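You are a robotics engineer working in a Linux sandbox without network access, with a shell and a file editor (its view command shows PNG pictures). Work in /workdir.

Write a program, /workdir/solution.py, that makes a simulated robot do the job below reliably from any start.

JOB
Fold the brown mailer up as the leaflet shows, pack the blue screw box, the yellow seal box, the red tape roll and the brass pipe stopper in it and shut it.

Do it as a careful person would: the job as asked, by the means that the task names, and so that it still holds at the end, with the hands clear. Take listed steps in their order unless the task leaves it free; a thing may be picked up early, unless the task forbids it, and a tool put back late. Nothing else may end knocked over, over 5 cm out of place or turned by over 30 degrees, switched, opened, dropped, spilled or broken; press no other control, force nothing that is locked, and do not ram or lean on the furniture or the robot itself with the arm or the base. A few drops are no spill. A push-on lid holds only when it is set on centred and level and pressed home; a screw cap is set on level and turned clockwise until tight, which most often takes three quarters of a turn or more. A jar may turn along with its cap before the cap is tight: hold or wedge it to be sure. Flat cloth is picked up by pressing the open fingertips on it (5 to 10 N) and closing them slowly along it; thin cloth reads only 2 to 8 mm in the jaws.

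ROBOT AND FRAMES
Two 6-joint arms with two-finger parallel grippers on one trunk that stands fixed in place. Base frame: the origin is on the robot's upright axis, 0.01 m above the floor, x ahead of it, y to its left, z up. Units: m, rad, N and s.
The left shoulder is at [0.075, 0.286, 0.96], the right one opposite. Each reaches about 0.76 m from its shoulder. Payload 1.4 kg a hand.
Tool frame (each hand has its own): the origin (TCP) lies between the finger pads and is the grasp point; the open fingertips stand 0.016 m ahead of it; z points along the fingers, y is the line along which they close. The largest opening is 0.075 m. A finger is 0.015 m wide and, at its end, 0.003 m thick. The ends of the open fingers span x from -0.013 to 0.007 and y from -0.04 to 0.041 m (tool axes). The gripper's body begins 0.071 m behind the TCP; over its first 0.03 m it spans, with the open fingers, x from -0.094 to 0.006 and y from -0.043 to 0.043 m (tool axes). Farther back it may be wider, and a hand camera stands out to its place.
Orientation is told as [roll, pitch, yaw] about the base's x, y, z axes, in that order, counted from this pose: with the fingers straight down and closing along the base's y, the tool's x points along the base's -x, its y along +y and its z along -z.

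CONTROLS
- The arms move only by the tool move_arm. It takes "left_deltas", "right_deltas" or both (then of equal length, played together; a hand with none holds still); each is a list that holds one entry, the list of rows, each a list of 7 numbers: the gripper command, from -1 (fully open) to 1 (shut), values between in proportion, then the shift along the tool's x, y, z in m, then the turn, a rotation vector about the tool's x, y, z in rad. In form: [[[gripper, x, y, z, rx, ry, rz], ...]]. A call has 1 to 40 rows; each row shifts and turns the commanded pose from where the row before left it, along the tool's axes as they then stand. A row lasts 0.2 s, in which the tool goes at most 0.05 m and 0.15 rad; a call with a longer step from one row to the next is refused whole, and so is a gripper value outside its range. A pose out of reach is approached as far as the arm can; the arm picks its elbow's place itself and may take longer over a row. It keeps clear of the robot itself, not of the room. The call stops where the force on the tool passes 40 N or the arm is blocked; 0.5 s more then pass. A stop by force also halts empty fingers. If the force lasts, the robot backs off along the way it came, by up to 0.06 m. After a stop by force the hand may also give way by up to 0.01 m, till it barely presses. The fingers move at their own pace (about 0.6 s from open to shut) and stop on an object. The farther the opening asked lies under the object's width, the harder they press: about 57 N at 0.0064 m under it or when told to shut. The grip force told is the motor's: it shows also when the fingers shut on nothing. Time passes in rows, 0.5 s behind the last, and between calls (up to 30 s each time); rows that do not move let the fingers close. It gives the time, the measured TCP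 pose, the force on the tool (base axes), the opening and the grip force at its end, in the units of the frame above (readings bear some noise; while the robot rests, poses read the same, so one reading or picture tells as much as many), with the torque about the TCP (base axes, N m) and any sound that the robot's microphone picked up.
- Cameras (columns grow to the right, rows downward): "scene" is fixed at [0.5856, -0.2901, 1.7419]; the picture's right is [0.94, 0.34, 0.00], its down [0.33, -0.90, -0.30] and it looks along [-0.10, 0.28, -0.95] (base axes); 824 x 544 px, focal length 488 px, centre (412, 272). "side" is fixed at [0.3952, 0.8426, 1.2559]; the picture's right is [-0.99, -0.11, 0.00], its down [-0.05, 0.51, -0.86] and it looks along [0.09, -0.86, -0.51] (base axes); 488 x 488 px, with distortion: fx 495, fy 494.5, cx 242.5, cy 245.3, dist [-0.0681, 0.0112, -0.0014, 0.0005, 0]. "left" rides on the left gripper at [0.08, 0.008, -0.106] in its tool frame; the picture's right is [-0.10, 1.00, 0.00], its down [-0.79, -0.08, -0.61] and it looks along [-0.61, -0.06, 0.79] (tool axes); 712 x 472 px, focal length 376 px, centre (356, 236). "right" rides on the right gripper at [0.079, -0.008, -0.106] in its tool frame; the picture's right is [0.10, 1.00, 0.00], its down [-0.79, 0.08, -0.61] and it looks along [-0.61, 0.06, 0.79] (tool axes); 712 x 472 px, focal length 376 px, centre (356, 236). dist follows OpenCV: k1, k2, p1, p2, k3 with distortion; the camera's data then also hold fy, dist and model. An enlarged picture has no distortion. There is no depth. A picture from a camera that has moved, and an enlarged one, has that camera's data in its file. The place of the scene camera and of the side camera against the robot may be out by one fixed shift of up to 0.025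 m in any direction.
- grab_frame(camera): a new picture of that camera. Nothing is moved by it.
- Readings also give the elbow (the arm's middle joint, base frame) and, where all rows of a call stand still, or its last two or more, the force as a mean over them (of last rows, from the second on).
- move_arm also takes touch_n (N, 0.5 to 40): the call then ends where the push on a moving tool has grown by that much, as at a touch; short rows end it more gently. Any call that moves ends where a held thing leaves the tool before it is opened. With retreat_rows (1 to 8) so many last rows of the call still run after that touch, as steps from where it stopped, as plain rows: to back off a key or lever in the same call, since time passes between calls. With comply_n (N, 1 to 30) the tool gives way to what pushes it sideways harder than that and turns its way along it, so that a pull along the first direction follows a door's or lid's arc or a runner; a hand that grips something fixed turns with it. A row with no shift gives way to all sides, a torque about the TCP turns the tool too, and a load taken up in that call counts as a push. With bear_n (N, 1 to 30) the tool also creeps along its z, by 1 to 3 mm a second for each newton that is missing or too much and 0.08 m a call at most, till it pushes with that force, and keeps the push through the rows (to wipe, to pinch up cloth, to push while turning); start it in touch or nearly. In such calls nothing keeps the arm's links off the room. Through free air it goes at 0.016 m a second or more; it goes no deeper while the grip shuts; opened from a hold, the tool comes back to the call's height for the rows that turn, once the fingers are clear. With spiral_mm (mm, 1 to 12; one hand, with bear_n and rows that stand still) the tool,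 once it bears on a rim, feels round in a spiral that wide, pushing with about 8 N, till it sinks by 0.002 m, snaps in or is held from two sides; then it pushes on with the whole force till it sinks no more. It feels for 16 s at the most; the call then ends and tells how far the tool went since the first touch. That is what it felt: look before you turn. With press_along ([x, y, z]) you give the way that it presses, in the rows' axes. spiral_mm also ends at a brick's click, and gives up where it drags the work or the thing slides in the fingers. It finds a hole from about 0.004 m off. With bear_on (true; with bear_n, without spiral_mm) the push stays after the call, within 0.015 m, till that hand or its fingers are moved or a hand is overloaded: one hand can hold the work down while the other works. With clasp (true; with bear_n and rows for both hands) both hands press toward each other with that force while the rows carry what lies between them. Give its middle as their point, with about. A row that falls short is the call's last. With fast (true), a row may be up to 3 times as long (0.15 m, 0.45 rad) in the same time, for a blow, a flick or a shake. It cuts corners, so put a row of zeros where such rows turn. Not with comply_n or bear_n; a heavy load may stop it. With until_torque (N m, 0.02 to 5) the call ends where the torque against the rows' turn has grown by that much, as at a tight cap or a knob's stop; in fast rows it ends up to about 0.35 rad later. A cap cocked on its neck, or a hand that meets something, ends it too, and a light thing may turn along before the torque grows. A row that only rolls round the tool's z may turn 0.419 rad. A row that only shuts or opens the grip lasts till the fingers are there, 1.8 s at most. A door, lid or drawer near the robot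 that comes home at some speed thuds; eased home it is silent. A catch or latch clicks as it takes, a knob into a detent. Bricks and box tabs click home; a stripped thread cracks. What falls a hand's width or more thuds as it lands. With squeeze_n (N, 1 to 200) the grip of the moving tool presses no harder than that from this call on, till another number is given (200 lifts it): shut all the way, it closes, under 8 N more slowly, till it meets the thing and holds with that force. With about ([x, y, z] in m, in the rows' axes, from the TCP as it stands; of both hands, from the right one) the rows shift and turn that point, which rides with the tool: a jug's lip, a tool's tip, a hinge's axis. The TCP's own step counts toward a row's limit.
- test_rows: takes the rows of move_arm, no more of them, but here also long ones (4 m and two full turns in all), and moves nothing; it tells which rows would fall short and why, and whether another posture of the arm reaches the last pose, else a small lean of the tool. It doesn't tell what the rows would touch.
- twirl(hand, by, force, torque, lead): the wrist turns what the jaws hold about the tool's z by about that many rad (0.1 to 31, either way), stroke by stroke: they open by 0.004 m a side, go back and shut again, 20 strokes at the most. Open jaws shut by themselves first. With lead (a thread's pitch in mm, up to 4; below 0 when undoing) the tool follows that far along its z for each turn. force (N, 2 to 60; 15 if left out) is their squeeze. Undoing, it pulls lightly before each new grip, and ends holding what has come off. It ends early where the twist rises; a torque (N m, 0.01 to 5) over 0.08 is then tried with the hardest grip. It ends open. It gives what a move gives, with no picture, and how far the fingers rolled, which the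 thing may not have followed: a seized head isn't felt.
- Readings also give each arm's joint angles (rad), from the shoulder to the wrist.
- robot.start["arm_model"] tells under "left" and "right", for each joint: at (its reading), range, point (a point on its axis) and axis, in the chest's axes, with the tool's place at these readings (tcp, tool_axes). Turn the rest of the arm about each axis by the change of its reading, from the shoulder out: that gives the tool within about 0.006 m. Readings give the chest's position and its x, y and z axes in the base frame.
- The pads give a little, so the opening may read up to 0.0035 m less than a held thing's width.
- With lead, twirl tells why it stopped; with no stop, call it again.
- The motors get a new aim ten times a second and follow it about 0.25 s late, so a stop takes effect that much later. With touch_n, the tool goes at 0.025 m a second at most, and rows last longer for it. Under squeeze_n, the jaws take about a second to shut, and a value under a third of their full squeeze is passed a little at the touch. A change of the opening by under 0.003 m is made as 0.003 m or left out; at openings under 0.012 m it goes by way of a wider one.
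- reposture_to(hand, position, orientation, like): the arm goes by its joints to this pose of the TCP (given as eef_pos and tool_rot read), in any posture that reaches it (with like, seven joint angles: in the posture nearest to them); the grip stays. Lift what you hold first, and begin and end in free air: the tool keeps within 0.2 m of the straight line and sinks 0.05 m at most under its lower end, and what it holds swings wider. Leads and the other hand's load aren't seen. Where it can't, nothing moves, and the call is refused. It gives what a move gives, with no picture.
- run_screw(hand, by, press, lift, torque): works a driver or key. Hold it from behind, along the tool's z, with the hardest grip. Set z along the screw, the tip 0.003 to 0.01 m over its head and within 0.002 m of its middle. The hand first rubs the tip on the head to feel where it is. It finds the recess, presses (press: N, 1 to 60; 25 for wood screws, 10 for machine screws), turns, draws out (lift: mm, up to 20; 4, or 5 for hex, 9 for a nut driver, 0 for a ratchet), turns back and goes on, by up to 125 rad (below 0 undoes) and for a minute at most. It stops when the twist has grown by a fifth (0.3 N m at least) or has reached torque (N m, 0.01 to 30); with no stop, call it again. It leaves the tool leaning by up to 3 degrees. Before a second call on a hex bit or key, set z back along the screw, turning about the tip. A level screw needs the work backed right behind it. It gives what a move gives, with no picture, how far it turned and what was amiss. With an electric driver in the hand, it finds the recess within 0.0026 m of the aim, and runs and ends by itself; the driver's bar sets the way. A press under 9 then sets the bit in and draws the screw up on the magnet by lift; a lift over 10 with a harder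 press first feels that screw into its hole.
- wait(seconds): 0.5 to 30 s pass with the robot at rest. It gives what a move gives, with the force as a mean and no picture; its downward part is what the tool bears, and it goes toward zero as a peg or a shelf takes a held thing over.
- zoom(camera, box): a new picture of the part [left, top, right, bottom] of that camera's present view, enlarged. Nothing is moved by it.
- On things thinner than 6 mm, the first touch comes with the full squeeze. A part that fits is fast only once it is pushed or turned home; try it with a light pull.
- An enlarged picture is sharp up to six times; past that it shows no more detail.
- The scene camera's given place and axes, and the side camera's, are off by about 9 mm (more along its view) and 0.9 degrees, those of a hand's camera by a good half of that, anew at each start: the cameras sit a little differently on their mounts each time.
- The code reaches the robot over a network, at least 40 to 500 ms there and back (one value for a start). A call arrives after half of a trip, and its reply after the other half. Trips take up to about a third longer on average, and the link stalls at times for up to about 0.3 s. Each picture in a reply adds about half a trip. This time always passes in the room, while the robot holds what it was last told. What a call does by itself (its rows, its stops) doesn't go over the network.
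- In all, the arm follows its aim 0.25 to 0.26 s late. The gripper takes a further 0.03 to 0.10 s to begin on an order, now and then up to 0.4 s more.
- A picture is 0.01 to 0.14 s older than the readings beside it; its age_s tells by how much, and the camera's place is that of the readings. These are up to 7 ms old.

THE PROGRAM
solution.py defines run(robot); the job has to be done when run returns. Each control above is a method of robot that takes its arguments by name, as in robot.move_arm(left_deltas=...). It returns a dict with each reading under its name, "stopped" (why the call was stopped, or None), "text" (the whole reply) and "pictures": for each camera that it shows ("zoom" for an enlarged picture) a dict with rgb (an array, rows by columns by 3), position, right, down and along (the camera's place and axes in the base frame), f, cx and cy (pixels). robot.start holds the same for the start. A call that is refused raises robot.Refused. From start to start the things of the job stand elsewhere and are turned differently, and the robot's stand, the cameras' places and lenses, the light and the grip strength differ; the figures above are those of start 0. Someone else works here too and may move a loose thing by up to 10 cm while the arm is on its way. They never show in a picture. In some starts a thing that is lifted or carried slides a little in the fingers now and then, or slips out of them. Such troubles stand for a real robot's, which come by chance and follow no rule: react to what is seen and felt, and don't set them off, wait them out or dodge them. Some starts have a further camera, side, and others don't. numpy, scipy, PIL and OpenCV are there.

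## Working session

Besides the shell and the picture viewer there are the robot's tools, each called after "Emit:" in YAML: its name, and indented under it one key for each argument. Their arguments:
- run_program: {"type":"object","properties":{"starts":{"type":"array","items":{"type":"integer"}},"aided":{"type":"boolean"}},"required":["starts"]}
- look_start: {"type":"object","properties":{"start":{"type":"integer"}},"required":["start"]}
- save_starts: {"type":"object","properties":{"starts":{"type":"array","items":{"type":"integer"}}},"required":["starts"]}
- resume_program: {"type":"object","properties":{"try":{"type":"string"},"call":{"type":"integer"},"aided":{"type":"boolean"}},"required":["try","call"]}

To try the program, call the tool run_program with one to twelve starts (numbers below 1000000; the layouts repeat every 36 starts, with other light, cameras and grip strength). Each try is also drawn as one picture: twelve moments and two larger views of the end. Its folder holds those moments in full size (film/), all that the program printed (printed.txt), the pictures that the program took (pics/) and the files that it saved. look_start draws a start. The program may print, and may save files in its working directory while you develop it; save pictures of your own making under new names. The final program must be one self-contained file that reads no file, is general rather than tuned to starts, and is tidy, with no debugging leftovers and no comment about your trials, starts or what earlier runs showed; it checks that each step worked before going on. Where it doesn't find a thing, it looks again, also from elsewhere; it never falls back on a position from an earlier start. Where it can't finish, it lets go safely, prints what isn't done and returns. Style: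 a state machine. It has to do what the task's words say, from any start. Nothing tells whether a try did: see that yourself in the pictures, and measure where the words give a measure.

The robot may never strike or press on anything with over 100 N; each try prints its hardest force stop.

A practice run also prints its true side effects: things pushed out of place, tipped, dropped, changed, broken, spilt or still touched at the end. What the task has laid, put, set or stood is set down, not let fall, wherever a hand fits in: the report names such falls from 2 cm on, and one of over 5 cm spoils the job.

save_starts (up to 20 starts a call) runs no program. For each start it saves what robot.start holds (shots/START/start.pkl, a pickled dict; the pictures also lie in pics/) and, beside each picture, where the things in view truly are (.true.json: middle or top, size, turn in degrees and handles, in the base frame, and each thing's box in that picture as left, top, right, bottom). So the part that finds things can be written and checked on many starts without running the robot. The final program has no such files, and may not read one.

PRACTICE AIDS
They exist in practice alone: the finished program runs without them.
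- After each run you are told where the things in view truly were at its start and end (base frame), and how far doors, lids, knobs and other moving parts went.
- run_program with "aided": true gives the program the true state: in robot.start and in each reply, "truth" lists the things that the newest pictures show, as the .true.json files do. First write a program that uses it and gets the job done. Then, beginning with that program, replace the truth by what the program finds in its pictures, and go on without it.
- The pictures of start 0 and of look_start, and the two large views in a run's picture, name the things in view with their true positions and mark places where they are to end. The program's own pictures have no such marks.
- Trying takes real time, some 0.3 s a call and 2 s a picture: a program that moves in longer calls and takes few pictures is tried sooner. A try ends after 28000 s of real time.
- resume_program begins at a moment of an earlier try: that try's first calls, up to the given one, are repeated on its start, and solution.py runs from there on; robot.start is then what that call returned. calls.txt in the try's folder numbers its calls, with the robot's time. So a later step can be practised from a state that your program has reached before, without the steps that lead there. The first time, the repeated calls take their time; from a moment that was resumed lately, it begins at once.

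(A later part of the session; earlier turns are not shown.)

```bash
cd /workdir && cat src/80_packing.py src/90_job.py
```

```text
# ---------------------------------------------------------------- packing

STOWAGE = np.array([(-59, -42), (58, 50)])      # the part of the base that the wings and the tuck leave free
FAR = 565       # up to here from its shoulder, a hand takes a thing however it is turned
AHEAD = 3       # of a thing's middle stand the tips of the leaning fingers
ASKEW = 28      # a thing that is let go at less than this angle settles on its foot
# x, y and heading of the box about which each hand reaches into it best
PACKING = {'right': (375, 90, -96), 'left': (375, 220, -45)}


@dataclass
class Errand:
    """How a thing gets into the box: the jaws that take it, where it will lie, and the steps that set it there."""
    ease: float
    askew: float = 0
    jaws: Jaws = None
    packed: Lying = None
    steps: list = ()


class Packer(Folder):
    """Takes the goods from the tray into the box."""

    def extent(self, jaws, thing):
        """The size of a thing between these jaws, across them and upward."""
        return thing.size if thing.rounding else abs((inv(jaws.frame) @ thing.frame)[:3, :3]) @ thing.size

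    def taking(self, jaws, thing):
        """The steps that come down over a thing and straddle it."""
        width = min(OPEN, self.extent(jaws, thing)[0] + 17)
        steps = [jaws(0, width, 0, 0, up, y=AHEAD) for up in (45, 0)]
        return [steps[0].back(50, width), *steps]

    def stowed(self, size, rounding):
        """Where a thing lies as far in a back corner of the box as it and the fingers beside it have room."""
        thing = Lying(shift(z=FACE), size, rounding)
        fingers = list(product((-size[0] / 2 - 6, size[0] / 2 + 6), (-10, 0, 10), [0]))
        points = np.r_[thing.outline()[::3], thing.outline()[::9] / 2, fingers]
        spots = np.array(list(product(*np.linspace(STOWAGE[0] + size[:2] / 2, STOWAGE[1] - size[:2] / 2, 21).T, [0])))
        gaps = np.min([packed.beside(spots[:, None] + points).min(1) for packed in self.packed.values()], 0, initial=8)
        return thing.moved(shift(*spots[np.argmax(100 * gaps + abs(spots[:, 0]) + 1.1 * spots[:, 1])]))

    def setting(self, side, packed, lean):
        """The steps that set a thing down which was taken at this lean, and how far it is then from level."""
        x, y, _ = packed.frame[:3, 3]
        jaws, size = Jaws(self, side, packed.frame, -1, np.interp(y, (-24, 33), (18, 45))), packed.size     # under the lid
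        tilt = np.sign(x) * np.interp(abs(x) + size[0] / 2, (48, 66), (0, 11))      # away from the side wall
        low = dot(size[:2], abs(sin(np.array([tilt, jaws.pitch - lean])))) / 2 - 1
        return ([jaws(tilt, size[0] + 10, 0, 0, z, y=AHEAD - back)
                 for z, back in ((105, 23), (80, 3), (low + 12, 0), (low, 0))], abs(jaws.pitch - lean))

    def errand(self, name, sides=SIDES):
        """The most comfortable way to take a thing and to set it into the box, and of those the most nearly level one."""
        thing, self.handled, errands = self.things[name], name, [Errand(-1)]
        stowed = cache(lambda *size: self.stowed(np.array(size), thing.rounding))
        frames = [inv(self.place) @ thing.frame @ turn(2, yaw * DEG)
                  for yaw in (KINDS[name] if thing.rounding else Kind).grips]
        for side in sides:
            for jaws in self.options(frames, lambda jaws: self.taking(jaws, thing), [side], (14, 22, 30, 38), [-1],
                                     first=ENDS)[:6]:
                if jaws.ease >= 0:
                    packed = stowed(*self.extent(jaws, thing).round())
                    steps, askew = self.setting(side, packed, jaws.pitch)
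                    errands.append(Errand(min(jaws.ease, self.ease(side, steps), (ASKEW - askew) / 50),
                                          askew, jaws, packed, steps))
        self.handled = None
        return max(errands, key=lambda errand: min(errand.ease, 2 * EASY) - errand.askew / 1000)

    def with_tray_at(self, place):
        """The loose things as they lie once the tray has been drawn to this place."""
        tray = self.things[TRAY]
        return {name: thing.moved(place @ inv(tray.frame)) if tray.beside(thing.frame[:3, 3]) < 0 else thing
                for name, thing in self.things.items()}

    def tray_hand(self, goal):
        """The best hand, and its steps, to draw the tray to the goal by its rim."""
        tray, things = self.things[TRAY], self.things
        frames = [tray.frame @ turn(2, k * np.pi / 2) @ shift(tray.size[k % 2] / 2 - 1.5, part * tray.size[1 - k % 2])
                  for k, part in product(range(4), (-.35, 0, .35))]
        frames = [inv(self.place) @ frame for frame in frames
                  if all(thing.beside(frame[:3, 3]) > 20 for thing in things.values() if thing is not tray)]
        self.things = {}
        jaws, path = self.towing(frames, tray.frame, goal, (90, 8, 24), False)
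        self.things = things
        return jaws, path

    def last_look(self, side, name, height, over):
        """A thing as the hand that is to take it sees it from this height, or else from its step over the thing."""
        before = self.things[name]
        self.park(other(side))
        if not self.hover(side, before.frame[:3, 3], height):
            self.travel(side, replace(over, width=OPEN))
        thing = find_thing(self.view(side), KINDS[name], self.floor(name)) or self.search(name) and self.things[name]
        if not thing or norm(thing.frame[:3, 3] - before.frame[:3, 3]) > 25:
            raise Setback(f'the {name} is not where it was')
        return thing

    def draw_tray(self, goal):
        jaws, path = self.tray_hand(goal)
        self.p('tray', fm(self.things[TRAY].frame[:2,3],0), '->', fm(goal[:2,3],0), jaws.side, jaws.pitch, fm(jaws.ease,2))
        if jaws.ease < 0:
            raise Setback('no hand can draw the tray')
        before = self.things[TRAY].frame
        off = (self.last_look(jaws.side, TRAY, 200, path[0]).frame - before)[:2, 3]
        self.p(' off', off)
        self.draw(jaws, [step.moved(shift(*off)) for step in path], 25)
        self.things = self.with_tray_at(goal)
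        if not self.search(TRAY) or norm(self.things[TRAY].frame[:2, 3] - goal[:2, 3]) > 20:
            raise Setback('the tray did not come along')

    def fetch_tray(self):
        """Draws the tray near enough for a hand to take the goods on it, and moves the box out of the way of that."""
        def gap(place):
            points = apply(place @ inv(tray.frame), tray.outline())
            return min(OVERHANG - 5 - outside(self.table, points).max(),
                       np.inf if self.leaflet is None else outside(self.leaflet, points).min() - 40)

        def near(place):
            return all(norm((self.with_tray_at(place)[name].frame[:3, 3] - self.arms[side].shoulder)[:2]) < FAR
                       for name in goods)

        def rate():
            low = apply(self.place, self.rims()[self.rims()[:, 2] < 50])
            ease = min(tray.moved(between(tray.frame, goal, part) @ inv(tray.frame)).beside(low).min()
                       for part in np.linspace(0, 1, 5)) / 100 - .1
            self.things, self.packed = self.with_tray_at(goal), dict(packed)
            for name in goods:
                if ease >= 0:
                    errand = self.errand(name, [side])
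                    ease, self.packed[name] = min(ease, errand.ease), errand.packed
                    del self.things[name]
            self.things, self.packed = things, packed
            return ease if ease < 0 or near(tray.frame) else min(ease, self.tray_hand(goal)[0].ease)
        things, packed, tray = self.things, self.packed, self.things[TRAY]
        goods = [name for name in GOODS if name in things and tray.beside(things[name].frame[:3, 3]) < 0]
        for side, self.station in PACKING.items():
            for goal in free_places(tray.frame, tray.frame, gap, 3, fits=near):
                if rate() > TIGHT or self.bring(rate, TIGHT / 2, False):
                    if not near(tray.frame):
                        self.draw_tray(goal)
                    return
        raise Setback('there is no place for the tray within reach')

    def lay(self, jaws, path, squeeze):
        """Carries what the hand holds down these steps, lets go of it and comes back."""
        held = jaws.arm.width
        self.travel(jaws.side, replace(path[0], width=0), squeeze)
        jaws.expect(held, 6)
        jaws.move([replace(step, width=0) for step in path[1:]], pace=10, squeeze=squeeze)
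        jaws.expect(held, 6)
        jaws.arm.load = 0
        jaws.move(path[-1:] * 3 + path[::-1])

    def pack(self, name):
        """Takes a thing and sets it down in the box."""
        errand = self.within_reach(lambda: self.errand(name))
        jaws, side, arm = errand.jaws, errand.jaws.side, errand.jaws.arm
        thing = self.last_look(side, name, 100, self.taking(jaws, self.things[name])[0])
        turned = 0 if thing.rounding else (heading(thing.frame) - heading(jaws.frame) + 45) % 90 - 45
        jaws.local = inv(self.place) @ level(*thing.frame[:3, 3], heading(jaws.frame) + turned)
        size, squeeze, over = self.extent(jaws, thing), KINDS[name].squeeze, self.taking(jaws, thing)[1]
        self.travel(side, over)
        jaws.land(0, over.width, 0, 0, 0, AHEAD)
        path = self.taking(jaws, thing)
        jaws.move([path[2], replace(path[2], width=0)], squeeze=squeeze)
        self.p('grip', name, side, jaws.pitch, fm(size[:2],0), fm(arm.width), fm(jaws.tip()), fm(jaws.force()[2],0), 'd', fm(thing.frame[:3, 3] - self.things[name].frame[:3, 3],0))
        jaws.expect(size[0], 9)
        arm.load = norm(size[:2]) / 2
        try:
            jaws.move([replace(step, width=0) for step in path[::-1]], squeeze=squeeze)
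            self.lay(jaws, errand.steps, squeeze)
        except Setback:
            if arm.load and arm.width > 10:
                self.lay(jaws, path, squeeze)
            else:
                self.things[name] = thing.moved(shift(*(arm.pose() - thing.frame)[:2, 3]))
            raise
        self.see(f'set {to_vector(errand.packed.frame)[[0,1,5]]} {errand.askew:.0f}', cam=side)
        self.packed[name] = errand.packed
        del self.things[name]

    def settle(self, name):
        """Packs a thing, unless it has slipped into the box and lies well there, or out of sight or reach."""
        seen, thing = self.search(name), self.things.get(name)
        if thing and self.inside(thing.frame[:3, 3]):
            packed = thing.moved(inv(self.place))
            if not seen or box_distance(packed.outline()[:, :2], *STOWAGE).max() < 5 or self.errand(name).ease < TIGHT:
                self.packed[name] = packed
                del self.things[name]
                return
        if not seen:
            raise Setback(f'the {name} is not to be seen')
        self.pack(name)

# ---------------------------------------------------------------- the job

# x, y and heading of the mailer about which the arms reach each part of the work best
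FLAT_WORK, WALL_WORK, WING_WORK, LID_WORK = (385, 110, -50), (425, 100, -84), (370, 50, -80), (378, 60, -105)
RAISED = 16     # from this angle on a finger fits under a flap
LIDS = (0, 55), (18, 65), (35, 65), (50, 60), (55, 45), (72, 100), (90, 90)     # angles at which lid and tuck come to rest
LEANING = {'back wall': range(0, 60, 2)}
TRIES = 5


def side_folds(side):
    return {f'{side} outer wall': range(0, 93, 3), f'{side} inner wall': range(0, 150, 5)}


class Job(Packer):
    """The states of the job: each one does what is still missing of its part and gives the next state."""

    home = None     # where the tray stood

    def review(self, folds):
        """Finds the mailer, and after a setback these folds too."""
        if self.tries and 'back wall' in folds:
            self.right_blank()
        self.locate(folds if self.tries else None)

    def find_blank(self):
        self.survey(3)
        self.map_table()
        return self.centre_blank

    def centre_blank(self):
        self.station = FLAT_WORK
        self.locate()
        self.bring()
        return self.calibrate_arms

    def calibrate_arms(self):
        self.survey(len(GAUGING))
        for side in SIDES:
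            self.feel_tips(side)
        if self.search(TRAY):
            self.home = self.things[TRAY].frame
        return self.lift_edges

    def stand(self, name, least, *bent_to):
        """Raises a flap of the flat blank until it stays at the least angle or more."""
        for _ in range(5):
            if self.angles.get(name, 0) >= least:
                return
            self.locate({name: range(0, 112, 4)} if self.tries or self.angles.get(name, 0) > 60 else None)
            if self.angles.get(name, 0) < RAISED:
                self.lift(name)
            elif self.angles[name] < least:
                self.bend(name, *bent_to)
        raise Setback(f'the {name} does not stay up')

    def lift_edges(self):
        for name in ('left inner wall', 'right inner wall', 'left back ear', 'right back ear', 'front wall'):
            self.stand(name, RAISED)
        return self.stand_flaps

    def stand_flaps(self):
        """Close to the trunk, a standing right ear is in the way of the hand that bends the front wall."""
        self.stand('left back ear', 85, 128, 158)
        if self.place[0, 3] > 355:
            self.stand('right back ear', 85, 128, 158)
        self.stand('front wall', 83, 149, 149)
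        self.angles.update({f'{side} front ear': -14 for side in SIDES})      # the table has bent them back
        self.stand('right back ear', 85, 128, 158)
        return self.crease_back_wall

    def crease_back_wall(self):
        self.review(LEANING)
        self.crease_back()
        self.locate(LEANING)
        if self.angles['back wall'] < 30:
            raise Setback('the back wall does not stay up')
        return self.turn_front_ears

    def turn_front_ears(self):
        self.station = WALL_WORK
        self.review({**LEANING, **{f'{side} front ear': range(-20, 104, 4) for side in SIDES}})
        self.bring()
        for side in SIDES:
            name = f'{side} front ear'
            if self.angles[name] < 85 or self.angles['front wall'] < 82:
                self.locate()
                self.swing_ear(side)
            if self.angles[name] < 85:
                raise Setback(f'the {name} does not stay in')
        self.locate({'front wall': range(68, 93, 4), 'back wall': range(24, 60, 2)})
        if self.angles['front wall'] < 82:
            raise Setback('the front wall leans out')
        return self.lock_right_wall

    def lock_wall(self, rolling, *raising):
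        for jaws in raising:
            self.raise_side(jaws)
        self.roll(rolling)
        if rolling.side == 'right':
            self.ease_back()
        self.press_tabs(rolling)
        self.release(other(rolling.side), 40)
        self.release(rolling.side, 30)

    def lock_right_wall(self):
        self.review({'back wall': range(0, 93, 2), **side_folds('right')})
        self.lock_wall(*self.hold_back())
        return self.lock_left_wall

    def lock_left_wall(self):
        self.review(side_folds('left'))
        self.lock_wall(*self.hold_wall())
        return self.bring_tray

    def tray_offset(self):
        return norm((self.things[TRAY].frame - self.home)[:2, 3])

    def bring_tray(self):
        self.locate()
        for name in (TRAY, *GOODS):
            self.search(name)
        if TRAY in self.things:
            if self.home is None or not self.tries and self.tray_offset() > 40:     # someone has moved it
                self.home = self.things[TRAY].frame
            self.fetch_tray()
        return self.pack_goods

    def pack_goods(self):
        for name in GOODS:
            if name not in self.packed:
                self.locate()
                self.settle(name)
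        return self.return_tray

    def return_tray(self):
        if self.home is not None and self.search(TRAY) and self.tray_offset() > 15:
            frame = self.things[TRAY].frame
            self.draw_tray(level(*self.home[:3, 3], heading(frame) + (heading(self.home) - heading(frame) + 90) % 180 - 90))
        return self.fold_right_wing

    def fold_right_wing(self):
        self.station = WING_WORK
        self.review({'right wing': range(0, 112, 4)})
        self.free_wing(self.fold_wing('right', False))
        self.release('left', 40)
        return self.fold_tuck

    def fold_tuck(self):
        self.locate()
        self.crease_tuck()
        return self.shut_box

    def find_lid(self):
        """Finds the mailer, and gives the angle of its lid."""
        for view in self.views(apply(self.place, (0, 0, 60)), 200):
            shares = []
            for self.angles['lid'], self.angles['tuck'] in LIDS:
                shares.append(self.match(view).share + .05 * (self.angles['lid'] == 90))
            lid, _ = self.angles['lid'], self.angles['tuck'] = LIDS[np.argmax(shares)]
            folds = {'lid': range(lid - 10, lid + 11, 2), 'tuck': range(30, 80, 5), 'left wing': (103, 80, 50, 25, 0)}
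            if self.recognise(view, folds if lid < TUCKED else None):
                return self.angles['lid']
        raise Setback('the mailer is not to be seen')

    def shut_box(self):
        self.station = LID_WORK
        if not self.tries or self.find_lid() < TUCKED:
            self.locate()
            self.angles['lid'] = min(self.angles.get('lid', 0), 46)     # the hand lifts it this high for the tuck to pass
            clamp = self.fold_wing('left', True)
            self.release('right', 40)
            self.shut_lid(clamp)
        self.locate()
        home = self.press_lid()
        if self.find_lid() < 90 or not home:
            raise Setback('the lid does not stay shut')

    def let_go(self):
        """Frees both hands and parks them, as far as that goes."""
        for side, arm in self.arms.items():
            arm.load = 0
            if abs(arm.joints(arm.read) - PARKED).max() > .15:
                with suppress(Exception):
                    self.release(side, min(OPEN, max(40, arm.width + 10)))
        for side in SIDES * 2:
            with suppress(Exception):
                self.park(side)

    def work(self, state):
        """Runs the states; one that meets with a setback is begun again."""
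        while state:
            try:
                self.p('==', self.n, state.__name__)
                state, self.tries = state(), 0
            except Exception as setback:        # also a refused call, or a picture that no fit makes sense of
                print(f'Setback in {state.__name__}: {setback}')
                self.p('!!', self.n, setback); self.failed()
                self.let_go()
                self.tries += 1
                if self.tries == TRIES:
                    print('Not done:', state.__name__.replace('_', ' '), 'and all that follows it.')
                    return
        print('The mailer is folded, packed and shut.')


def run(robot):
    job = Job(robot)
    job.work(job.find_blank)
```

```bash
cd /workdir && cat src/60_hands.py
```

```text
# ---------------------------------------------------------------- choosing hands and places

FACE = CARD / 2 + .1    # of the card above its middle
HOVER = 60
OVERHANG = 50           # how far a corner of the base may stand out beyond what is known to be table
TIGHT, EASY = .06, .13  # of a hand's ease
DRAGGED = np.array([(195, 0, 0), (130, 0, 0), (55, 0, 0), (55, -90, 0), (40, 90, 0), (60, 175, 0)])     # spots on the blank
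GAUGING = [(-40, 0, 130, 0, -10, 0), (0, 0, 70, 60, -10, 0), (0, 0, 60, -60, -10, 0), (0, 0, 70, 0, -35, 0),
           (-30, 0, 70, 0, -10, 35), (-30, 0, 70, 0, -10, -35), (-100, 60, 60, 0, 0, 0), (-100, -60, 60, 0, 0, 0)]


@dataclass
class Jaws:
    """A hand that works across a crease: it closes in the x-z plane of a frame on the mailer."""
    cell: Cell
    side: str
    local: np.ndarray
    flip: int       # the camera is on this side along the crease
    pitch: float    # the fingers point this far along the crease
    trim: np.ndarray = field(default_factory=lambda: np.zeros(3))
    ease: float = 0
    partners: list = ()     # the other hand's bearings for what it does meanwhile

    @property
    def frame(self):
        return self.cell.place @ self.local @ shift(*self.trim)

    @property
    def arm(self):
        return self.cell.arms[self.side]

    def __call__(self, tilt, width, finger, x, z, force=(0, 0), grip=None, y=0):
        """The step with the tip of the inner (-1) or outer (1) finger, or their middle (0), at x and z.

        With no tilt the fingers point along -z; a positive tilt turns them toward x.
        """
        down = np.array([sin(tilt), 0, -cos(tilt)])
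        pose = axes(np.array([x, y, z]) - 5 * abs(sin(self.pitch)) * down,
                    self.flip * (Y * cos(self.pitch) - down * sin(self.pitch)),
                    down * cos(self.pitch) + Y * sin(self.pitch))
        at = self.arm.tip + Y * self.flip * finger * width / 2
        return Step(self.frame @ pose @ shift(*-at), width if grip is None else grip,
                    self.frame[:3, :3] @ [force[0], 0, force[1]], at)

    def on_flap(self, angle, radius, push=0, grip=0, y=0):
        """The step with the fingers on both faces of the flap, this far from its crease."""
        return self(angle - 90, CARD, 0, radius * cos(angle), radius * sin(angle), (0, -push), grip, y)

    def sweeping(self, name, angle, share=1., out=0, grip=None, radius=38, lean=0):
        """The step with one fingertip pushing the flap's back and the other one closing in behind its parent."""
        push = share * moment(name, angle, self.cell.angles.get(name, 0)) / radius
        force = push * np.array([-np.interp(angle, (120, 160), (1, 0)) * sin(angle), max(0, cos(angle))])
        z = radius * sin(angle) + FACE - 4 * max(0, cos(angle)) + 3 * force[1]      # the parent gives way
        return self(-90 - lean, max(6, z + np.interp(angle, (80, 100, 120), (20, 10, 1.5))) / cos(lean), -1,
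                    radius * cos(angle) + FACE + out, z, force, grip).folding({name: max(0, angle)})

    def palming(self, width, point, push, tilt=0):
        """The step with the edge of the palm pressing down, and a little inward, on a point."""
        step = self(tilt, width, 0, 0, 0, (-push / 5, -push))
        return replace(step.moved(shift(*apply(self.frame, point) - apply(step.pose, PALM))), at=PALM)

    def palm(self):
        return apply(inv(self.frame) @ self.arm.pose(), PALM)

    def move(self, steps, **options):
        self.cell.move({self.side: steps}, **options)

    def tip(self, finger=0):
        return apply(inv(self.frame) @ self.arm.pose(), self.arm.tip + Y * self.flip * finger * self.arm.width / 2)

    def lag(self, step):
        """The shift by which the fingertips have stayed behind a step."""
        return shift(*apply(step.pose, TIP) - apply(self.arm.pose(), TIP))

    def tilt(self):
        x, _, z = (inv(self.frame) @ self.arm.pose())[:3, 1] * self.flip
        return np.arctan2(z, x) / DEG

    def force(self):
        return -self.arm.force @ self.frame[:3, :3]

    def expect(self, thickness=CARD, slack=4):
        """Makes sure that the fingers hold something of this thickness."""
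        if not max(.9, thickness - slack) < self.arm.width < thickness + slack:
            raise Setback(f'the {self.side} hand does not hold what it should')

    def land(self, tilt, width, finger, x, z=FACE, y=0):
        """Sets the fingertips down on the work and corrects its height by what they find."""
        self.move([self(tilt, width, finger, x, z + 6, y=y)])
        for _ in range(3):
            goal = self(tilt, width, finger, x, z - 1, (0, -7), y=y)
            self.move([self(tilt, width, finger, x, z, y=y), goal], pace=4)
            above = self.tip()[2] - apply(inv(self.frame) @ goal.pose, self.arm.tip)[2]
            self.trim[2] += np.clip(above - 1, -6, 6)
            if self.force()[2] < -5:
                return
        raise Setback('the fingertips find nothing to stand on')


def first_leg(start, goal, gap):
    """Where a thing is first drawn to on a way to its goal that leaves it a gap, or None if there is no such way."""
    need = min(0, gap(start)) - 8
    for x, y in ((0, 0), (-30, 0), (0, 30), (0, -30), (-45, 35)):
        middle = shift(x, y) @ between(start, goal, .5)
        if all(gap(between(middle, end, part)) >= need for part, end in product((0, .25, .5, .75), (start, goal))):
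            return middle if x or y else goal
    return None


def free_places(start, wish, gap, count, spacing=.25, turns=(0,), fits=lambda place: True):
    """So many places about the wished one, the nearest first, to which a thing can be drawn with its gap above 0."""
    offsets = np.array(list(product(range(-260, 201, 10), range(-320, 321, 16), turns)))
    need, given = min(0, gap(start)) - 1, [np.full(3, np.inf)]
    for x, y, yaw in offsets[np.argsort(norm(offsets * (1, 1, 4)), kind='stable')]:
        place, away = shift(x, y) @ wish @ turn(2, yaw * DEG), np.array([x, y, 4 * yaw])
        if (norm(given - away).min() > 9 + spacing * norm(away) and fits(place) and gap(place) >= need
                and first_leg(start, place, gap) is not None):
            given.append(away)
            yield place
            if len(given) > count:
                return


def grips(name):
    """Where along its crease a flap can be taken: the front wall has a notch in its middle."""
    return [crease(name, along=along) for along in ((-30, 30, -55, 55) if name == 'front wall' else (0,))]


class Hands(Cell):
    """Chooses the hands for a piece of work, and brings the mailer to where they reach it."""

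    station = None      # x, y and heading about which the present work is best reached

    def options(self, frames, steps, sides=SIDES, pitches=range(-40, 41, 10), flips=(1, -1), beside=None, first=BLADES):
        """The hands and their bearings, the most comfortable first; repeated setbacks shuffle the easy ones."""
        def awkward(jaws):
            if jaws.ease <= EASY:
                return 1 - jaws.ease
            return (abs(jaws.pitch - np.mean(pitches)) / 600 - min(jaws.ease, .2) - jaws.ease / 100
                    + chance.uniform(0, .1) * (self.tries > 1))
        rated, chance = [], np.random.default_rng(self.tries)
        for side, local, flip, pitch in product(sides, frames, flips, pitches):
            jaws = Jaws(self, side, local, flip, pitch)
            jaws.ease = self.ease(side, steps(jaws), beside, first)
            rated.append(jaws)
        return sorted(rated, key=awkward)

    def within_reach(self, plan):
        """The hand that plan chooses; before that, the mailer is moved if the hand would be cramped."""
        jaws = plan()
        for _ in range(0 if self.covered() else 2):
            if jaws.ease >= TIGHT or not self.bring(lambda: plan().ease, max(0, jaws.ease) + .02, jaws.ease < 0):
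                break
            jaws = plan()
        if jaws.ease < 0:
            raise Setback('the hands do not reach the work')
        return jaws

    def choose(self, frames, steps, partner=None, **choices):
        """The best hand for these steps; partner gives, for a hand and its steps, the other one's bearings beside it."""
        def plan():
            options = self.options(frames, steps, **choices)
            options = [jaws for rank, jaws in enumerate(options)
                       if sum(better.side == jaws.side for better in options[:rank]) < 3]
            for jaws in options:
                if partner and jaws.ease >= 0:
                    jaws.partners = partner(jaws, steps(jaws))
                    jaws.ease = min(hand.ease for hand in [jaws, *jaws.partners])
                if jaws.ease > EASY:
                    return jaws
            return max(options, key=lambda jaws: jaws.ease)
        jaws = self.within_reach(plan)
        self.park(other(jaws.side))
        return jaws

    def pressing(self, jaws):
        return [jaws(0, 60, 0, 0, 85), jaws(0, 60, 0, 0, FACE, (0, -22))]

    def presser(self, worker, steps):
        """The best bearing of a hand to press the blank to the table while the other one makes its steps."""
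        far = -np.sign(apply(inv(self.place), steps[-1].pose[:3, 3])[0])
        spots = [level(far * x, 5, 0, yaw) for x, yaw in product((45, 90, 125), range(0, 180, 45))]
        return self.options(spots, self.pressing, [other(worker.side)], range(-40, 41, 20),
                            beside=self.sweep(worker.side, steps))[:1]

    def press(self, jaws):
        self.travel(jaws.side, self.pressing(jaws)[0])
        jaws.land(0, 60, 0, 0)
        jaws.move(self.pressing(jaws)[1:])

    def take(self, jaws, steps, thickness=CARD, squeeze=200):
        """Goes to the first of the steps, makes the others, and sees that the fingers then hold a wall."""
        self.travel(jaws.side, steps[0])
        jaws.move(steps[1:], squeeze=squeeze)
        jaws.expect(thickness)

    def withdraw(self, side):
        """Eases a hand that presses on something, and lifts it off."""
        arm = self.arms[side]
        pose = arm.pose()
        inward = unit((arm.shoulder - pose[:3, 3]) * [1, 1, 0])
        ways = [[Step(shift(*way * far) @ pose, arm.width) for far in (2, 40, 80)]
                for way in (Z, -pose[:3, 2], Z + .4 * inward, Z + .4 * X)]
        self.move({side: max(ways, key=lambda steps: min(.05, self.ease(side, steps[1:], self.sweep(other(side)))))},
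                  pace=20)

    def release(self, side, width):
        """Eases a hand that holds something, opens it and lifts it off."""
        arm = self.arms[side]
        self.move({side: [Step(arm.pose(), opening) for opening in [arm.opening] * 3 + [width] * 2]})
        self.withdraw(side)

    def along(self, step, name, angles):
        """The step moved along with a panel as the folds go on to these angles."""
        angles = {**step.angles, **angles}
        before, after = (self.place @ panel_frames({**self.angles, **folds})[NAMES.index(name)]
                         for folds in (step.angles, angles))
        return step.moved(after @ inv(before)).folding(angles)

    def blank_by_scene(self):
        """Where the scene camera shows the flat blank, or None."""
        self.park(*SIDES)
        last, self.place = self.place, find_mailer(self.view('scene'), self.place, {}, 300, range(-180, 180, 5))
        fit = self.match(self.overhead(apply(self.place, (0, 60, 0)), 280), doubt=(30, 30, 30, 1, 1, 10))
        self.place = last
        return fit.place if fit.share > .6 and fit.matched.sum() > 100 else None

    def blank_by_hand(self):
        for view in self.overviews():
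            fit = fit_mailer(view, find_mailer(view, self.place, {}, 300, range(-180, 180, 5)), {},
                             (30, 30, 30, 4, 4, 10), (), (30, 20, 14, 8, 4, 3, 3))
            if fit.share > .75 and fit.matched.sum() > 150:
                return fit.place
        raise Setback('the blank is not to be seen')

    def survey(self, count):
        """Finds the flat blank, and calibrates the arms and the cameras on so many pictures of it by each hand."""
        def taken(side):
            return sum(shot[0] == side for shot in self.shots)
        self.shots, seen = [], self.blank_by_scene()
        rough = self.blank_by_hand() if seen is None else seen
        self.place = level(*rough[:3, 3], heading(rough))
        for side, arm in self.arms.items():
            for x, y, z, yaw, pitch, roll in GAUGING:
                away = (self.place[:3, 3] - arm.shoulder) * [1, 1, 0]
                step = Step(level(*self.place[:3, 3], heading(axes(X, away, Z)))
                            @ turn(1, pitch * DEG, (x + np.clip(norm(away), 320, 455) - norm(away), y, z))
                            @ turn(0, roll * DEG) @ turn(2, yaw * DEG) @ turn(1, np.pi), OPEN)
                steps = [step.moved(shift(far, arm.sign * far / 2, far / 4)) for far in range(0, 161, 20)]    # off the trunk
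                steps = [step for step in steps if self.ease(side, [step]) > .1]
                if steps and taken(side) < count:
                    self.gauge(side, steps[0])
            self.park(side)
        self.height = self.place[2, 3]
        self.p('survey', [taken(side) for side in SIDES], fm(to_vector(self.place)[[0,1,2,5]],0), *[fm(np.std([to_vector(inv(a.tool(a.true_angles(s[1])))@self.place@s[2]@inv(a.mount)) for s in self.shots if s[0]==a.side]+[np.zeros(6)],0)[:3],1)+' |' for a in self.arms.values()])
        if min(map(taken, SIDES)) < count / 2:
            raise Setback('the hands saw too little of the blank')
        if seen is not None:
            again = self.blank_by_scene()
            if again is None or norm(to_vector(inv(seen) @ again)[[0, 1, 5]]) > 4:
                raise Setback('the blank was moved')
            self.scene_error = self.place @ inv(seen) @ self.scene_error

    def map_table(self):
        """Finds the tray and the leaflet; the table is known to be there between them and the blank."""
        self.search(TRAY)
        points = [apply(self.place, EDGE_POINT), *(thing.outline() for thing in self.things.values())]
        leaflet = find_leaflet(self.view('scene'), self.place)
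        if not len(leaflet) or norm(np.ptp(leaflet, axis=0)) < 400:
            leaflet = np.concatenate([leaflet, *(find_drawings(view, self.place) for view in self.overviews())])
        if len(leaflet):
            self.leaflet, self.lean = fence(leaflet), unit(leaflet.mean(0) - self.place[:3, 3]) / 2
            points.append(leaflet)
        self.table = fence(np.concatenate(points))

    def feel_tips(self, side):
        """Learns by touching the base how far the fingertips stand out."""
        jaws = self.choose([level(0, 0, 0, yaw) for yaw in (0, 90)], lambda jaws: [jaws(0, 30, 0, 0, z) for z in (0, 60)],
                           sides=[side], pitches=range(-30, 31, 15))
        self.travel(side, jaws(0, 30, 0, 0, 40))
        jaws.land(0, 30, 0, 0)
        jaws.arm.tip, jaws.trim = jaws.arm.tip + jaws.trim, np.zeros(3)
        jaws.move([jaws(0, 30, 0, 0, z) for z in (5, HOVER)], pace=20)

    def rims(self):
        """Points all over the mailer as it is folded now, in its own frame."""
        return carried(panel_frames(self.angles)[EDGE_PANEL[::4]], EDGE_POINT[::4])

    def covered(self):
        """Tells whether the lid has come down too far for a hand to take the front wall."""
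        return self.angles.get('lid', 0) > 12

    def bring(self, rate=lambda: 1, least=0, keen=True):
        """Moves the mailer to the free place nearest to its station that rates well; tells whether there is one."""
        def gap(place):
            points = apply(place, rims)
            return min(self.clutter(points).min() - margin, box_distance(points - 20 * Z, *TRUNK[0]).min() - 15,
                       OVERHANG - outside(self.table, points[EDGE_PANEL[::4] == 0]).max())

        def rated(place):
            """The mailer will end up a little beside its goal, and that has to do as well."""
            rating = np.inf
            for x, y in ((0, 0), (6, 6), (-6, -6), (6, -6), (-6, 6)):
                self.place = shift(x, y) @ place
                rating = min(rating, rate() + TIGHT * bool(x)) if rating > best[0] else rating
            return rating, place
        rims, start, best = self.rims(), self.place, (least, None)
        wish = level(*self.station[:2], self.height, self.station[2])
        for spacing, count, margin in ((.2, 80, 17), (.06, 500, 5))[:1 + keen]:
            for place in free_places(start, wish, gap, count, spacing, range(-42, 43, 6)):
                best = max(best, rated(place), key=lambda pair: pair[0])
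                if best[0] > EASY:
                    break
            if best[0] >= TIGHT:
                break
        self.place, goal = start, best[1]
        self.p('bring', fm(to_vector(start)[[0,1,5]],0), '->', goal is not None and fm(to_vector(goal)[[0,1,5]],0), fm(best[0],2))
        for _ in range(5):
            if goal is None or norm(to_vector(inv(goal) @ self.place)[[0, 1, 5]] / (9, 9, 3)) < 1:
                break
            leg = first_leg(self.place, goal, gap)
            (self.tow if self.angles.get('front wall', 0) > 70 else self.slide)(goal if leg is None else leg)
            self.locate()
        return goal is not None

    def haul(self, paths, squeeze=200):
        """Takes hands through their steps, and on by as much as friction has held the soft arms back."""
        def onward(side, step):
            return [step.moved(shift(*lags[side], (self.arms[side].force + step.force)[2] / STIFFNESS))]
        ends = {side: apply(path[-1].pose, TIP) for side, path in paths.items()}
        for _ in range(3):
            self.move(paths, pace=10, squeeze=squeeze)
            lags = {side: (end - apply(self.arms[side].pose(), TIP))[:2] for side, end in ends.items()}
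            paths = {side: onward(side, path[-1]) for side, path in paths.items()}
            self.p(' lag', *[fm([*l,self.arms[s].force[2]],0)+' |' for s,l in lags.items()])
            if max(map(norm, lags.values())) < 3 or min(self.ease(*path) for path in paths.items()) < .01:
                break

    def slide(self, goal):
        """Drags the blank over the table with a fingertip of each hand, as far toward the goal as they reach."""
        def dragging(jaws):
            first = jaws(0, 10, 0, 0, FACE)
            places = [between(self.place, goal, part) for part in np.linspace(0, 1, 5)]
            track = [apply(place, jaws.local[:3, 3]) for place in places]
            return [first.back(70, 10)] + [
                replace(first.moved(shift(*point - track[0])), force=5 * unit(point - last) - 14 * Z, place=place)
                for last, point, place in zip(track[:1] + track, track, places)]
        frames = panel_frames(self.angles)
        spots = [spot for spot in np.r_[DRAGGED, DRAGGED * [-1, 1, 1]]
                 if frames[panel_at(spot)][2, 2] > .999 and outside(self.table, apply(goal, spot)) < OVERHANG / 2]
        for share in (1, .6, .6, .6):
            goal = between(self.place, goal, share)
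            able = [[jaws for spot in spots
                     for jaws in self.options([axes(spot, cross(apply(inv(self.place), arm.shoulder) - spot, Z), Z)],
                                              dragging, [side], range(-45, 16, 15), [1])[:1] if jaws.ease > TIGHT]
                    for side, arm in self.arms.items()]
            pairs = [(min(norm(left.local[:2, 3] - right.local[:2, 3]) / 1000, left.ease,
                          self.ease('right', dragging(right), self.sweep('left', dragging(left)))), left, right)
                     for left, right in product(*able)]
            ease, *hands = max(pairs, key=lambda pair: pair[0], default=[0])
            if ease > .1:
                break
        else:
            raise Setback('the hands cannot drag the blank')
        self.p('slide', share, fm(ease,2), *[(jaws.local[:2, 3], jaws.pitch) for jaws in hands])
        self.park('right')
        for jaws in hands:
            self.travel(jaws.side, dragging(jaws)[0])
            jaws.land(0, 10, 0, 0)
        self.haul({jaws.side: dragging(jaws)[1:] for jaws in hands})
        self.place = goal
        for side in SIDES:
            self.withdraw(side)

    def towing(self, frames, start, goal, grip, mailer):
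        """The best hand, and its steps, to draw a thing from start to goal by a wall: angle, height and opening."""
        def steps(jaws):
            over, beside, held = (jaws.on_flap(angle, radius + more, 0, width)
                                  for more, width in ((55, opening), (0, opening), (0, 0)))
            return [replace(step.moved(place @ inv(start)), place=place if mailer else None) for step, place in
                    zip([over, beside, *[held] * 6, beside, over], [start, start, *places, goal, goal])]
        angle, radius, opening = grip
        places = [between(start, goal, part) for part in np.linspace(0, 1, 6)]
        jaws = self.options(frames, steps)[0]
        return jaws, steps(jaws)

    def draw(self, jaws, path, squeeze=200):
        self.park(other(jaws.side))
        self.take(jaws, path[:2] + path[2:3] * 4, squeeze=squeeze)
        self.haul({jaws.side: path[3:-2]}, squeeze)
        jaws.move([Step(jaws.arm.pose(), path[-1].width)] * 2 + path[-1:], squeeze=squeeze)

    def tow(self, goal):
        """Draws the mailer by its standing front wall, as far toward the goal as one hand reaches."""
        for share in (1, .6, .6):
            goal = between(self.place, goal, share)
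            jaws, path = self.towing(grips('front wall'), self.place, goal, (self.angles['front wall'], 40, 44), True)
            if jaws.ease > .02:
                self.p('tow', share, jaws.side, jaws.pitch, fm(jaws.ease,2))
                self.draw(jaws, path)
                self.place = goal
                return
        raise Setback('no hand can draw the mailer')
```

```bash
cd /workdir && sed -n '/def fold_wing/,$p' src/70_folding.py; echo ------- DIFF; diff src_v16/70_folding.py src/70_folding.py | grep '^<'; grep -n "def " src/70_folding.py
```

```text
    def fold_wing(self, side, last):
        """Pushes a wing of the standing lid round and clamps it against the lid, while the other hand holds the box.

        After the last wing that other hand has to reach the tuck.
        """
        name, sign, first = f'{side} wing', SIGN[side], self.angles.get(f'{side} wing', 0)

        def steps(jaws):
            return [jaws.sweeping(name, first - 50, 0, 45), jaws.sweeping(name, first - 50, 0, 12),
                    *(jaws.sweeping(name, angle) for angle in np.linspace(first, 160, 17)),
                    *[jaws.sweeping(name, 170, grip=0)] * 3]

        def partner(jaws, path):
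            return self.steadier(jaws, path) + ([self.lid_hand(jaws)] if last else [])
        jaws = self.choose([crease(name, self.angles, -sign * 22)], lambda jaws: steps(jaws)[::3], partner, sides=[side],
                           pitches=[-sign * pitch for pitch in (42, 48, 54)], flips=[sign])
        self.steady(jaws.partners[0])
        self.travel(side, steps(jaws)[0])
        jaws.move(steps(jaws)[1:], pace=8, spin=4, squeeze=25)
        self.see('sweep', (sign * 50, 20, 90), 130)
        jaws.expect(3 * CARD)
        self.angles[name] = 172
        self.dwell()
        return jaws

    def free_wing(self, jaws):
        name = f'{jaws.side} wing'
        self.angles[name] = rest_after(self.angles[name])
        jaws.move([*(jaws.sweeping(name, angle) for angle in (160, 140, 120, 95)),
                   jaws.sweeping(name, 80, 0), jaws.sweeping(name, 80, 0, 45)], pace=8)

    def tucking(self, jaws):
        first = self.angles.get('tuck', 0)
        return [jaws.sweeping('tuck', first - 45, 0, 25), jaws.sweeping('tuck', first - 45, 0, 8),
                *(jaws.sweeping('tuck', angle, radius=34, lean=np.interp(angle, (45, 100), (0, 30)), grip=grip)
                  for angle, grip in np.linspace((first, 25 + first / 2), (112, 52), 13))]

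    def lowered(self, step, lid, push=0):
        """The step moved along with the lid as that comes down to this angle."""
        return replace(self.along(step.folding({**step.angles, 'tuck': 105}), 'lid', {'lid': lid}), force=-push * Z)

    def lowering(self, jaws, held):
        deep = apply(inv(jaws.frame) @ held.pose, jaws.arm.tip + Y * jaws.flip * held.width / 2)[0] - 3
        return [*(self.lowered(held, lid, 6) for lid in np.linspace(self.angles['lid'], TUCKED, 9)),
                *(self.lowered(jaws(tilt, width, 1, deep, -FACE), lid, push) for tilt, width, lid, push in (
                    (-132, held.width + 6, TUCKED, 4), (-145, 58, TUCKED, 4), (-160, 72, 69, 4), (-168, 72, 76, 6),
                    (-175, 72, 83, 7), (-178, 72, 87, 9)))]

    def following(self, clamp, clamping):
        """The steps in which a hand takes the lid down that it clamps, then lets the wing down and slips out of the box."""
        beside = clamping.pose @ inv(clamp.sweeping('left wing', 170).pose)
        freeing = [clamp.sweeping('left wing', angle, 0, radius=34, lean=-lean)
                   for angle, lean in ((160, 8), (145, 20), (130, 30), (115, 35), (100, 35))]
        outward = clamp.frame[:3, :3] @ (cos(35), 0, -sin(35))
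        freeing += [freeing[-1].moved(shift(*far * outward)) for far in (0, 25, 50)]
        return [*(self.lowered(clamping.folding({'left wing': 170}), lid, -3 * sin(lid))
                  for lid in np.linspace(self.angles['lid'], TUCKED, 9)),
                *(self.lowered(step.moved(beside), TUCKED) for step in freeing)]

    def lid_hand(self, clamp):
        """The best bearing of the right hand to shut the lid together with the left one, which clamps it."""
        def steps(jaws):
            return self.tucking(jaws)[::2] + self.lowering(jaws, self.tucking(jaws)[-1])[::2]
        path = self.following(clamp, clamp.sweeping('left wing', 170, grip=0))
        jaws = self.options([crease('tuck', self.angles, -25)], steps, ['right'], (28, 36, 44),
                            beside=self.sweep('left', path[:1]))[0]
        jaws.ease = min(jaws.ease, self.ease('left', path[:8:2]),
                        self.ease('left', path[8::2], self.sweep('right', steps(jaws)[-4:-3])))
        return jaws

    def shut_lid(self, clamp):
        """While one hand clamps the lid, the other folds the tuck down on a wing; then it leads the lid down by that fold."""
        jaws = clamp.partners[1]
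        self.p('tuck', jaws.flip, jaws.pitch, fm(jaws.ease,2))
        path = self.tucking(jaws)
        self.travel(jaws.side, path[0])
        against = -.7 * sin(self.angles['lid']) * np.array([1, 1, 0])       # or the box would slide
        self.move({jaws.side: path[1:], clamp.side: [Step(clamp.arm.pose(), 0, against * step.force) for step in path[1:]]},
                  pace=8, squeeze=25)
        self.see('swept', (0, 20, 120), 130)
        jaws.move([replace(path[-1], width=0)], squeeze=16)
        self.see('V', (0, 20, 120), 130)
        jaws.expect(42, 14)
        held = Step(jaws.arm.pose(), jaws.arm.width - 2)
        path, beside = self.lowering(jaws, held), self.following(clamp, Step(clamp.arm.pose(), 0))
        self.move({jaws.side: path[:7], clamp.side: beside[:7]}, pace=15, spin=8, squeeze=25)
        lag = path[6].pose[:3, 3] - jaws.arm.pose()[:3, 3]
        self.see(f'lower {lag} {clamp.lag(beside[6])[:3, 3]} {jaws.arm.force} {clamp.arm.force}', (0, 0, 90), 130)
        path = [step.moved(shift(*lag)) for step in path]
        self.move({jaws.side: path[7:9], clamp.side: beside[7:9]}, pace=15, spin=8, squeeze=25)
        self.see('in', (0, 0, 90), 130)
        clamp.move(beside[9:], squeeze=25)
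        self.see('off', (0, 0, 90), 130)
        jaws.move(path[9:], pace=15, spin=8)
        self.see('lower', (0, 0, 90), 130)
        self.angles.update({'lid': 88, 'tuck': 90})
        self.withdraw(jaws.side)

    def press_lid(self):
        """Presses the lid down; tells whether it has come level with the walls."""
        jaws = self.choose([shift(0, -30, span('back wall'))], self.pressing, pitches=range(-30, 31, 15))
        self.travel(jaws.side, self.pressing(jaws)[0])
        jaws.move([jaws(0, 60, 0, 0, -1, (0, -push)) for push in (0, 14)], pace=6)
        self.dwell(10)
        home = jaws.tip()[2] < 3
        self.see(f'home {jaws.tip()} {jaws.force()}')
        self.withdraw(jaws.side)
        return home
------- DIFF
<         side = other(holder)
<                              [side], SIGN[side] * np.array(pitches), beside=self.sweep(holder, holding[-1:]))[0]
<     def steadier(self, side, steps):
<         """The best bearing of a hand to hold the box by its front wall while the one on this side makes its steps."""
<         return self.options(grips('front wall'), self.steadying, [other(side)], range(-30, 31, 10),
<                             beside=self.sweep(side, steps))[:1]
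<         self.take(jaws, self.steadying(jaws))
<         self.place = self.place @ shift(y=-jaws.tip()[0])
<         def partner(side, path):
<             return self.steadier(side, path) + (self.lid_hands(side, path[-1])[:1] if last else [])
<         def at(step, lid, push):
<             return replace(self.along(step.folding({'tuck': 105}), 'lid', {'lid': lid}), force=-push * Z)
<         return [*(at(held, lid, 3) for lid in np.linspace(0, 66, 9)),
<                 *(at(jaws(tilt, width, 1, deep, -FACE), lid, push) for tilt, width, lid, push in (
<                     (-132, held.width + 6, 66, 4), (-145, 58, 66, 4), (-160, 72, 69, 4), (-168, 72, 76, 6),
<     def lid_hands(self, side, clamping):
<         """The bearings of the hand that shuts the lid while the one on this side clamps it."""
<         return self.options([crease('tuck', self.angles, SIGN[side] * 25)],
<                             lambda jaws: self.tucking(jaws)[::2] + self.lowering(jaws, self.tucking(jaws)[-1])[::2],
<                             [other(side)], [-SIGN[side] * pitch for pitch in (28, 36, 44)], beside=self.sweep(side, [clamping]))
<         jaws.move(path[1:], pace=8)
<         jaws.move([replace(held, force=-5 * Z)])
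<         self.free_wing(clamp)
<         path = self.lowering(jaws, held)
<         jaws.move(path[:7], pace=15, spin=8)
<         self.see(f'lower {lag}', (0, 0, 90), 130)
<         jaws.move([step.moved(shift(*lag)) for step in path[7:]], pace=15, spin=8)
12:    def lift(self, name):
48:    def pinching(self, jaws, name, tilt, depth=20, spare=9):
53:        def closing(angle, push, more=None, deep=depth):
62:    def pinch(self, jaws, name, tilt):
73:    def bend(self, name, turned, top):
75:        def pushing(jaws, radius, angle, tilt, width, share=1):
80:        def onward(jaws, radius):
85:        def back(jaws, radius):
92:        def steps(jaws):
104:    def swing_ear(self, side):
108:        def at(jaws, angle, wall, height=38, grip=0):
112:        def steps(jaws):
132:    def by_ear(self, jaws, angle, grip=0, push=0):
137:    def over_ear(self, jaws, angle):
140:    def take_back(self, sides, top, after, partner):
145:        def steps(jaws):
159:    def crease_back(self):
161:        def after(jaws):
174:    def right_blank(self):
176:        def steps(jaws):
182:    def hold_back(self):
195:    def raised(self, jaws, angle, force):
202:    def raising(self, jaws):
206:    def rolling(self, jaws):
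208:        def folded(angle, radius, tilt):
221:    def side_hands(self, holder, holding):
231:    def raise_side(self, jaws):
242:    def roll(self, jaws):
257:    def ease_back(self):
262:    def press_tabs(self, jaws):
264:        def press(width, tilt, most, clicks=np.inf):
281:    def hold_wall(self):
283:        def steps(jaws):
290:    def steadying(self, jaws):
296:    def steadier(self, worker, steps):
306:    def steady(self, jaws):
312:    def crease_tuck(self):
314:        def steps(jaws):
333:    def fold_wing(self, side, last):
340:        def steps(jaws):
345:        def partner(jaws, path):
358:    def free_wing(self, jaws):
364:    def tucking(self, jaws):
370:    def lowered(self, step, lid, push=0):
374:    def lowering(self, jaws, held):
381:    def following(self, clamp, clamping):
392:    def lid_hand(self, clamp):
394:        def steps(jaws):
403:    def shut_lid(self, clamp):
431:    def press_lid(self):
```

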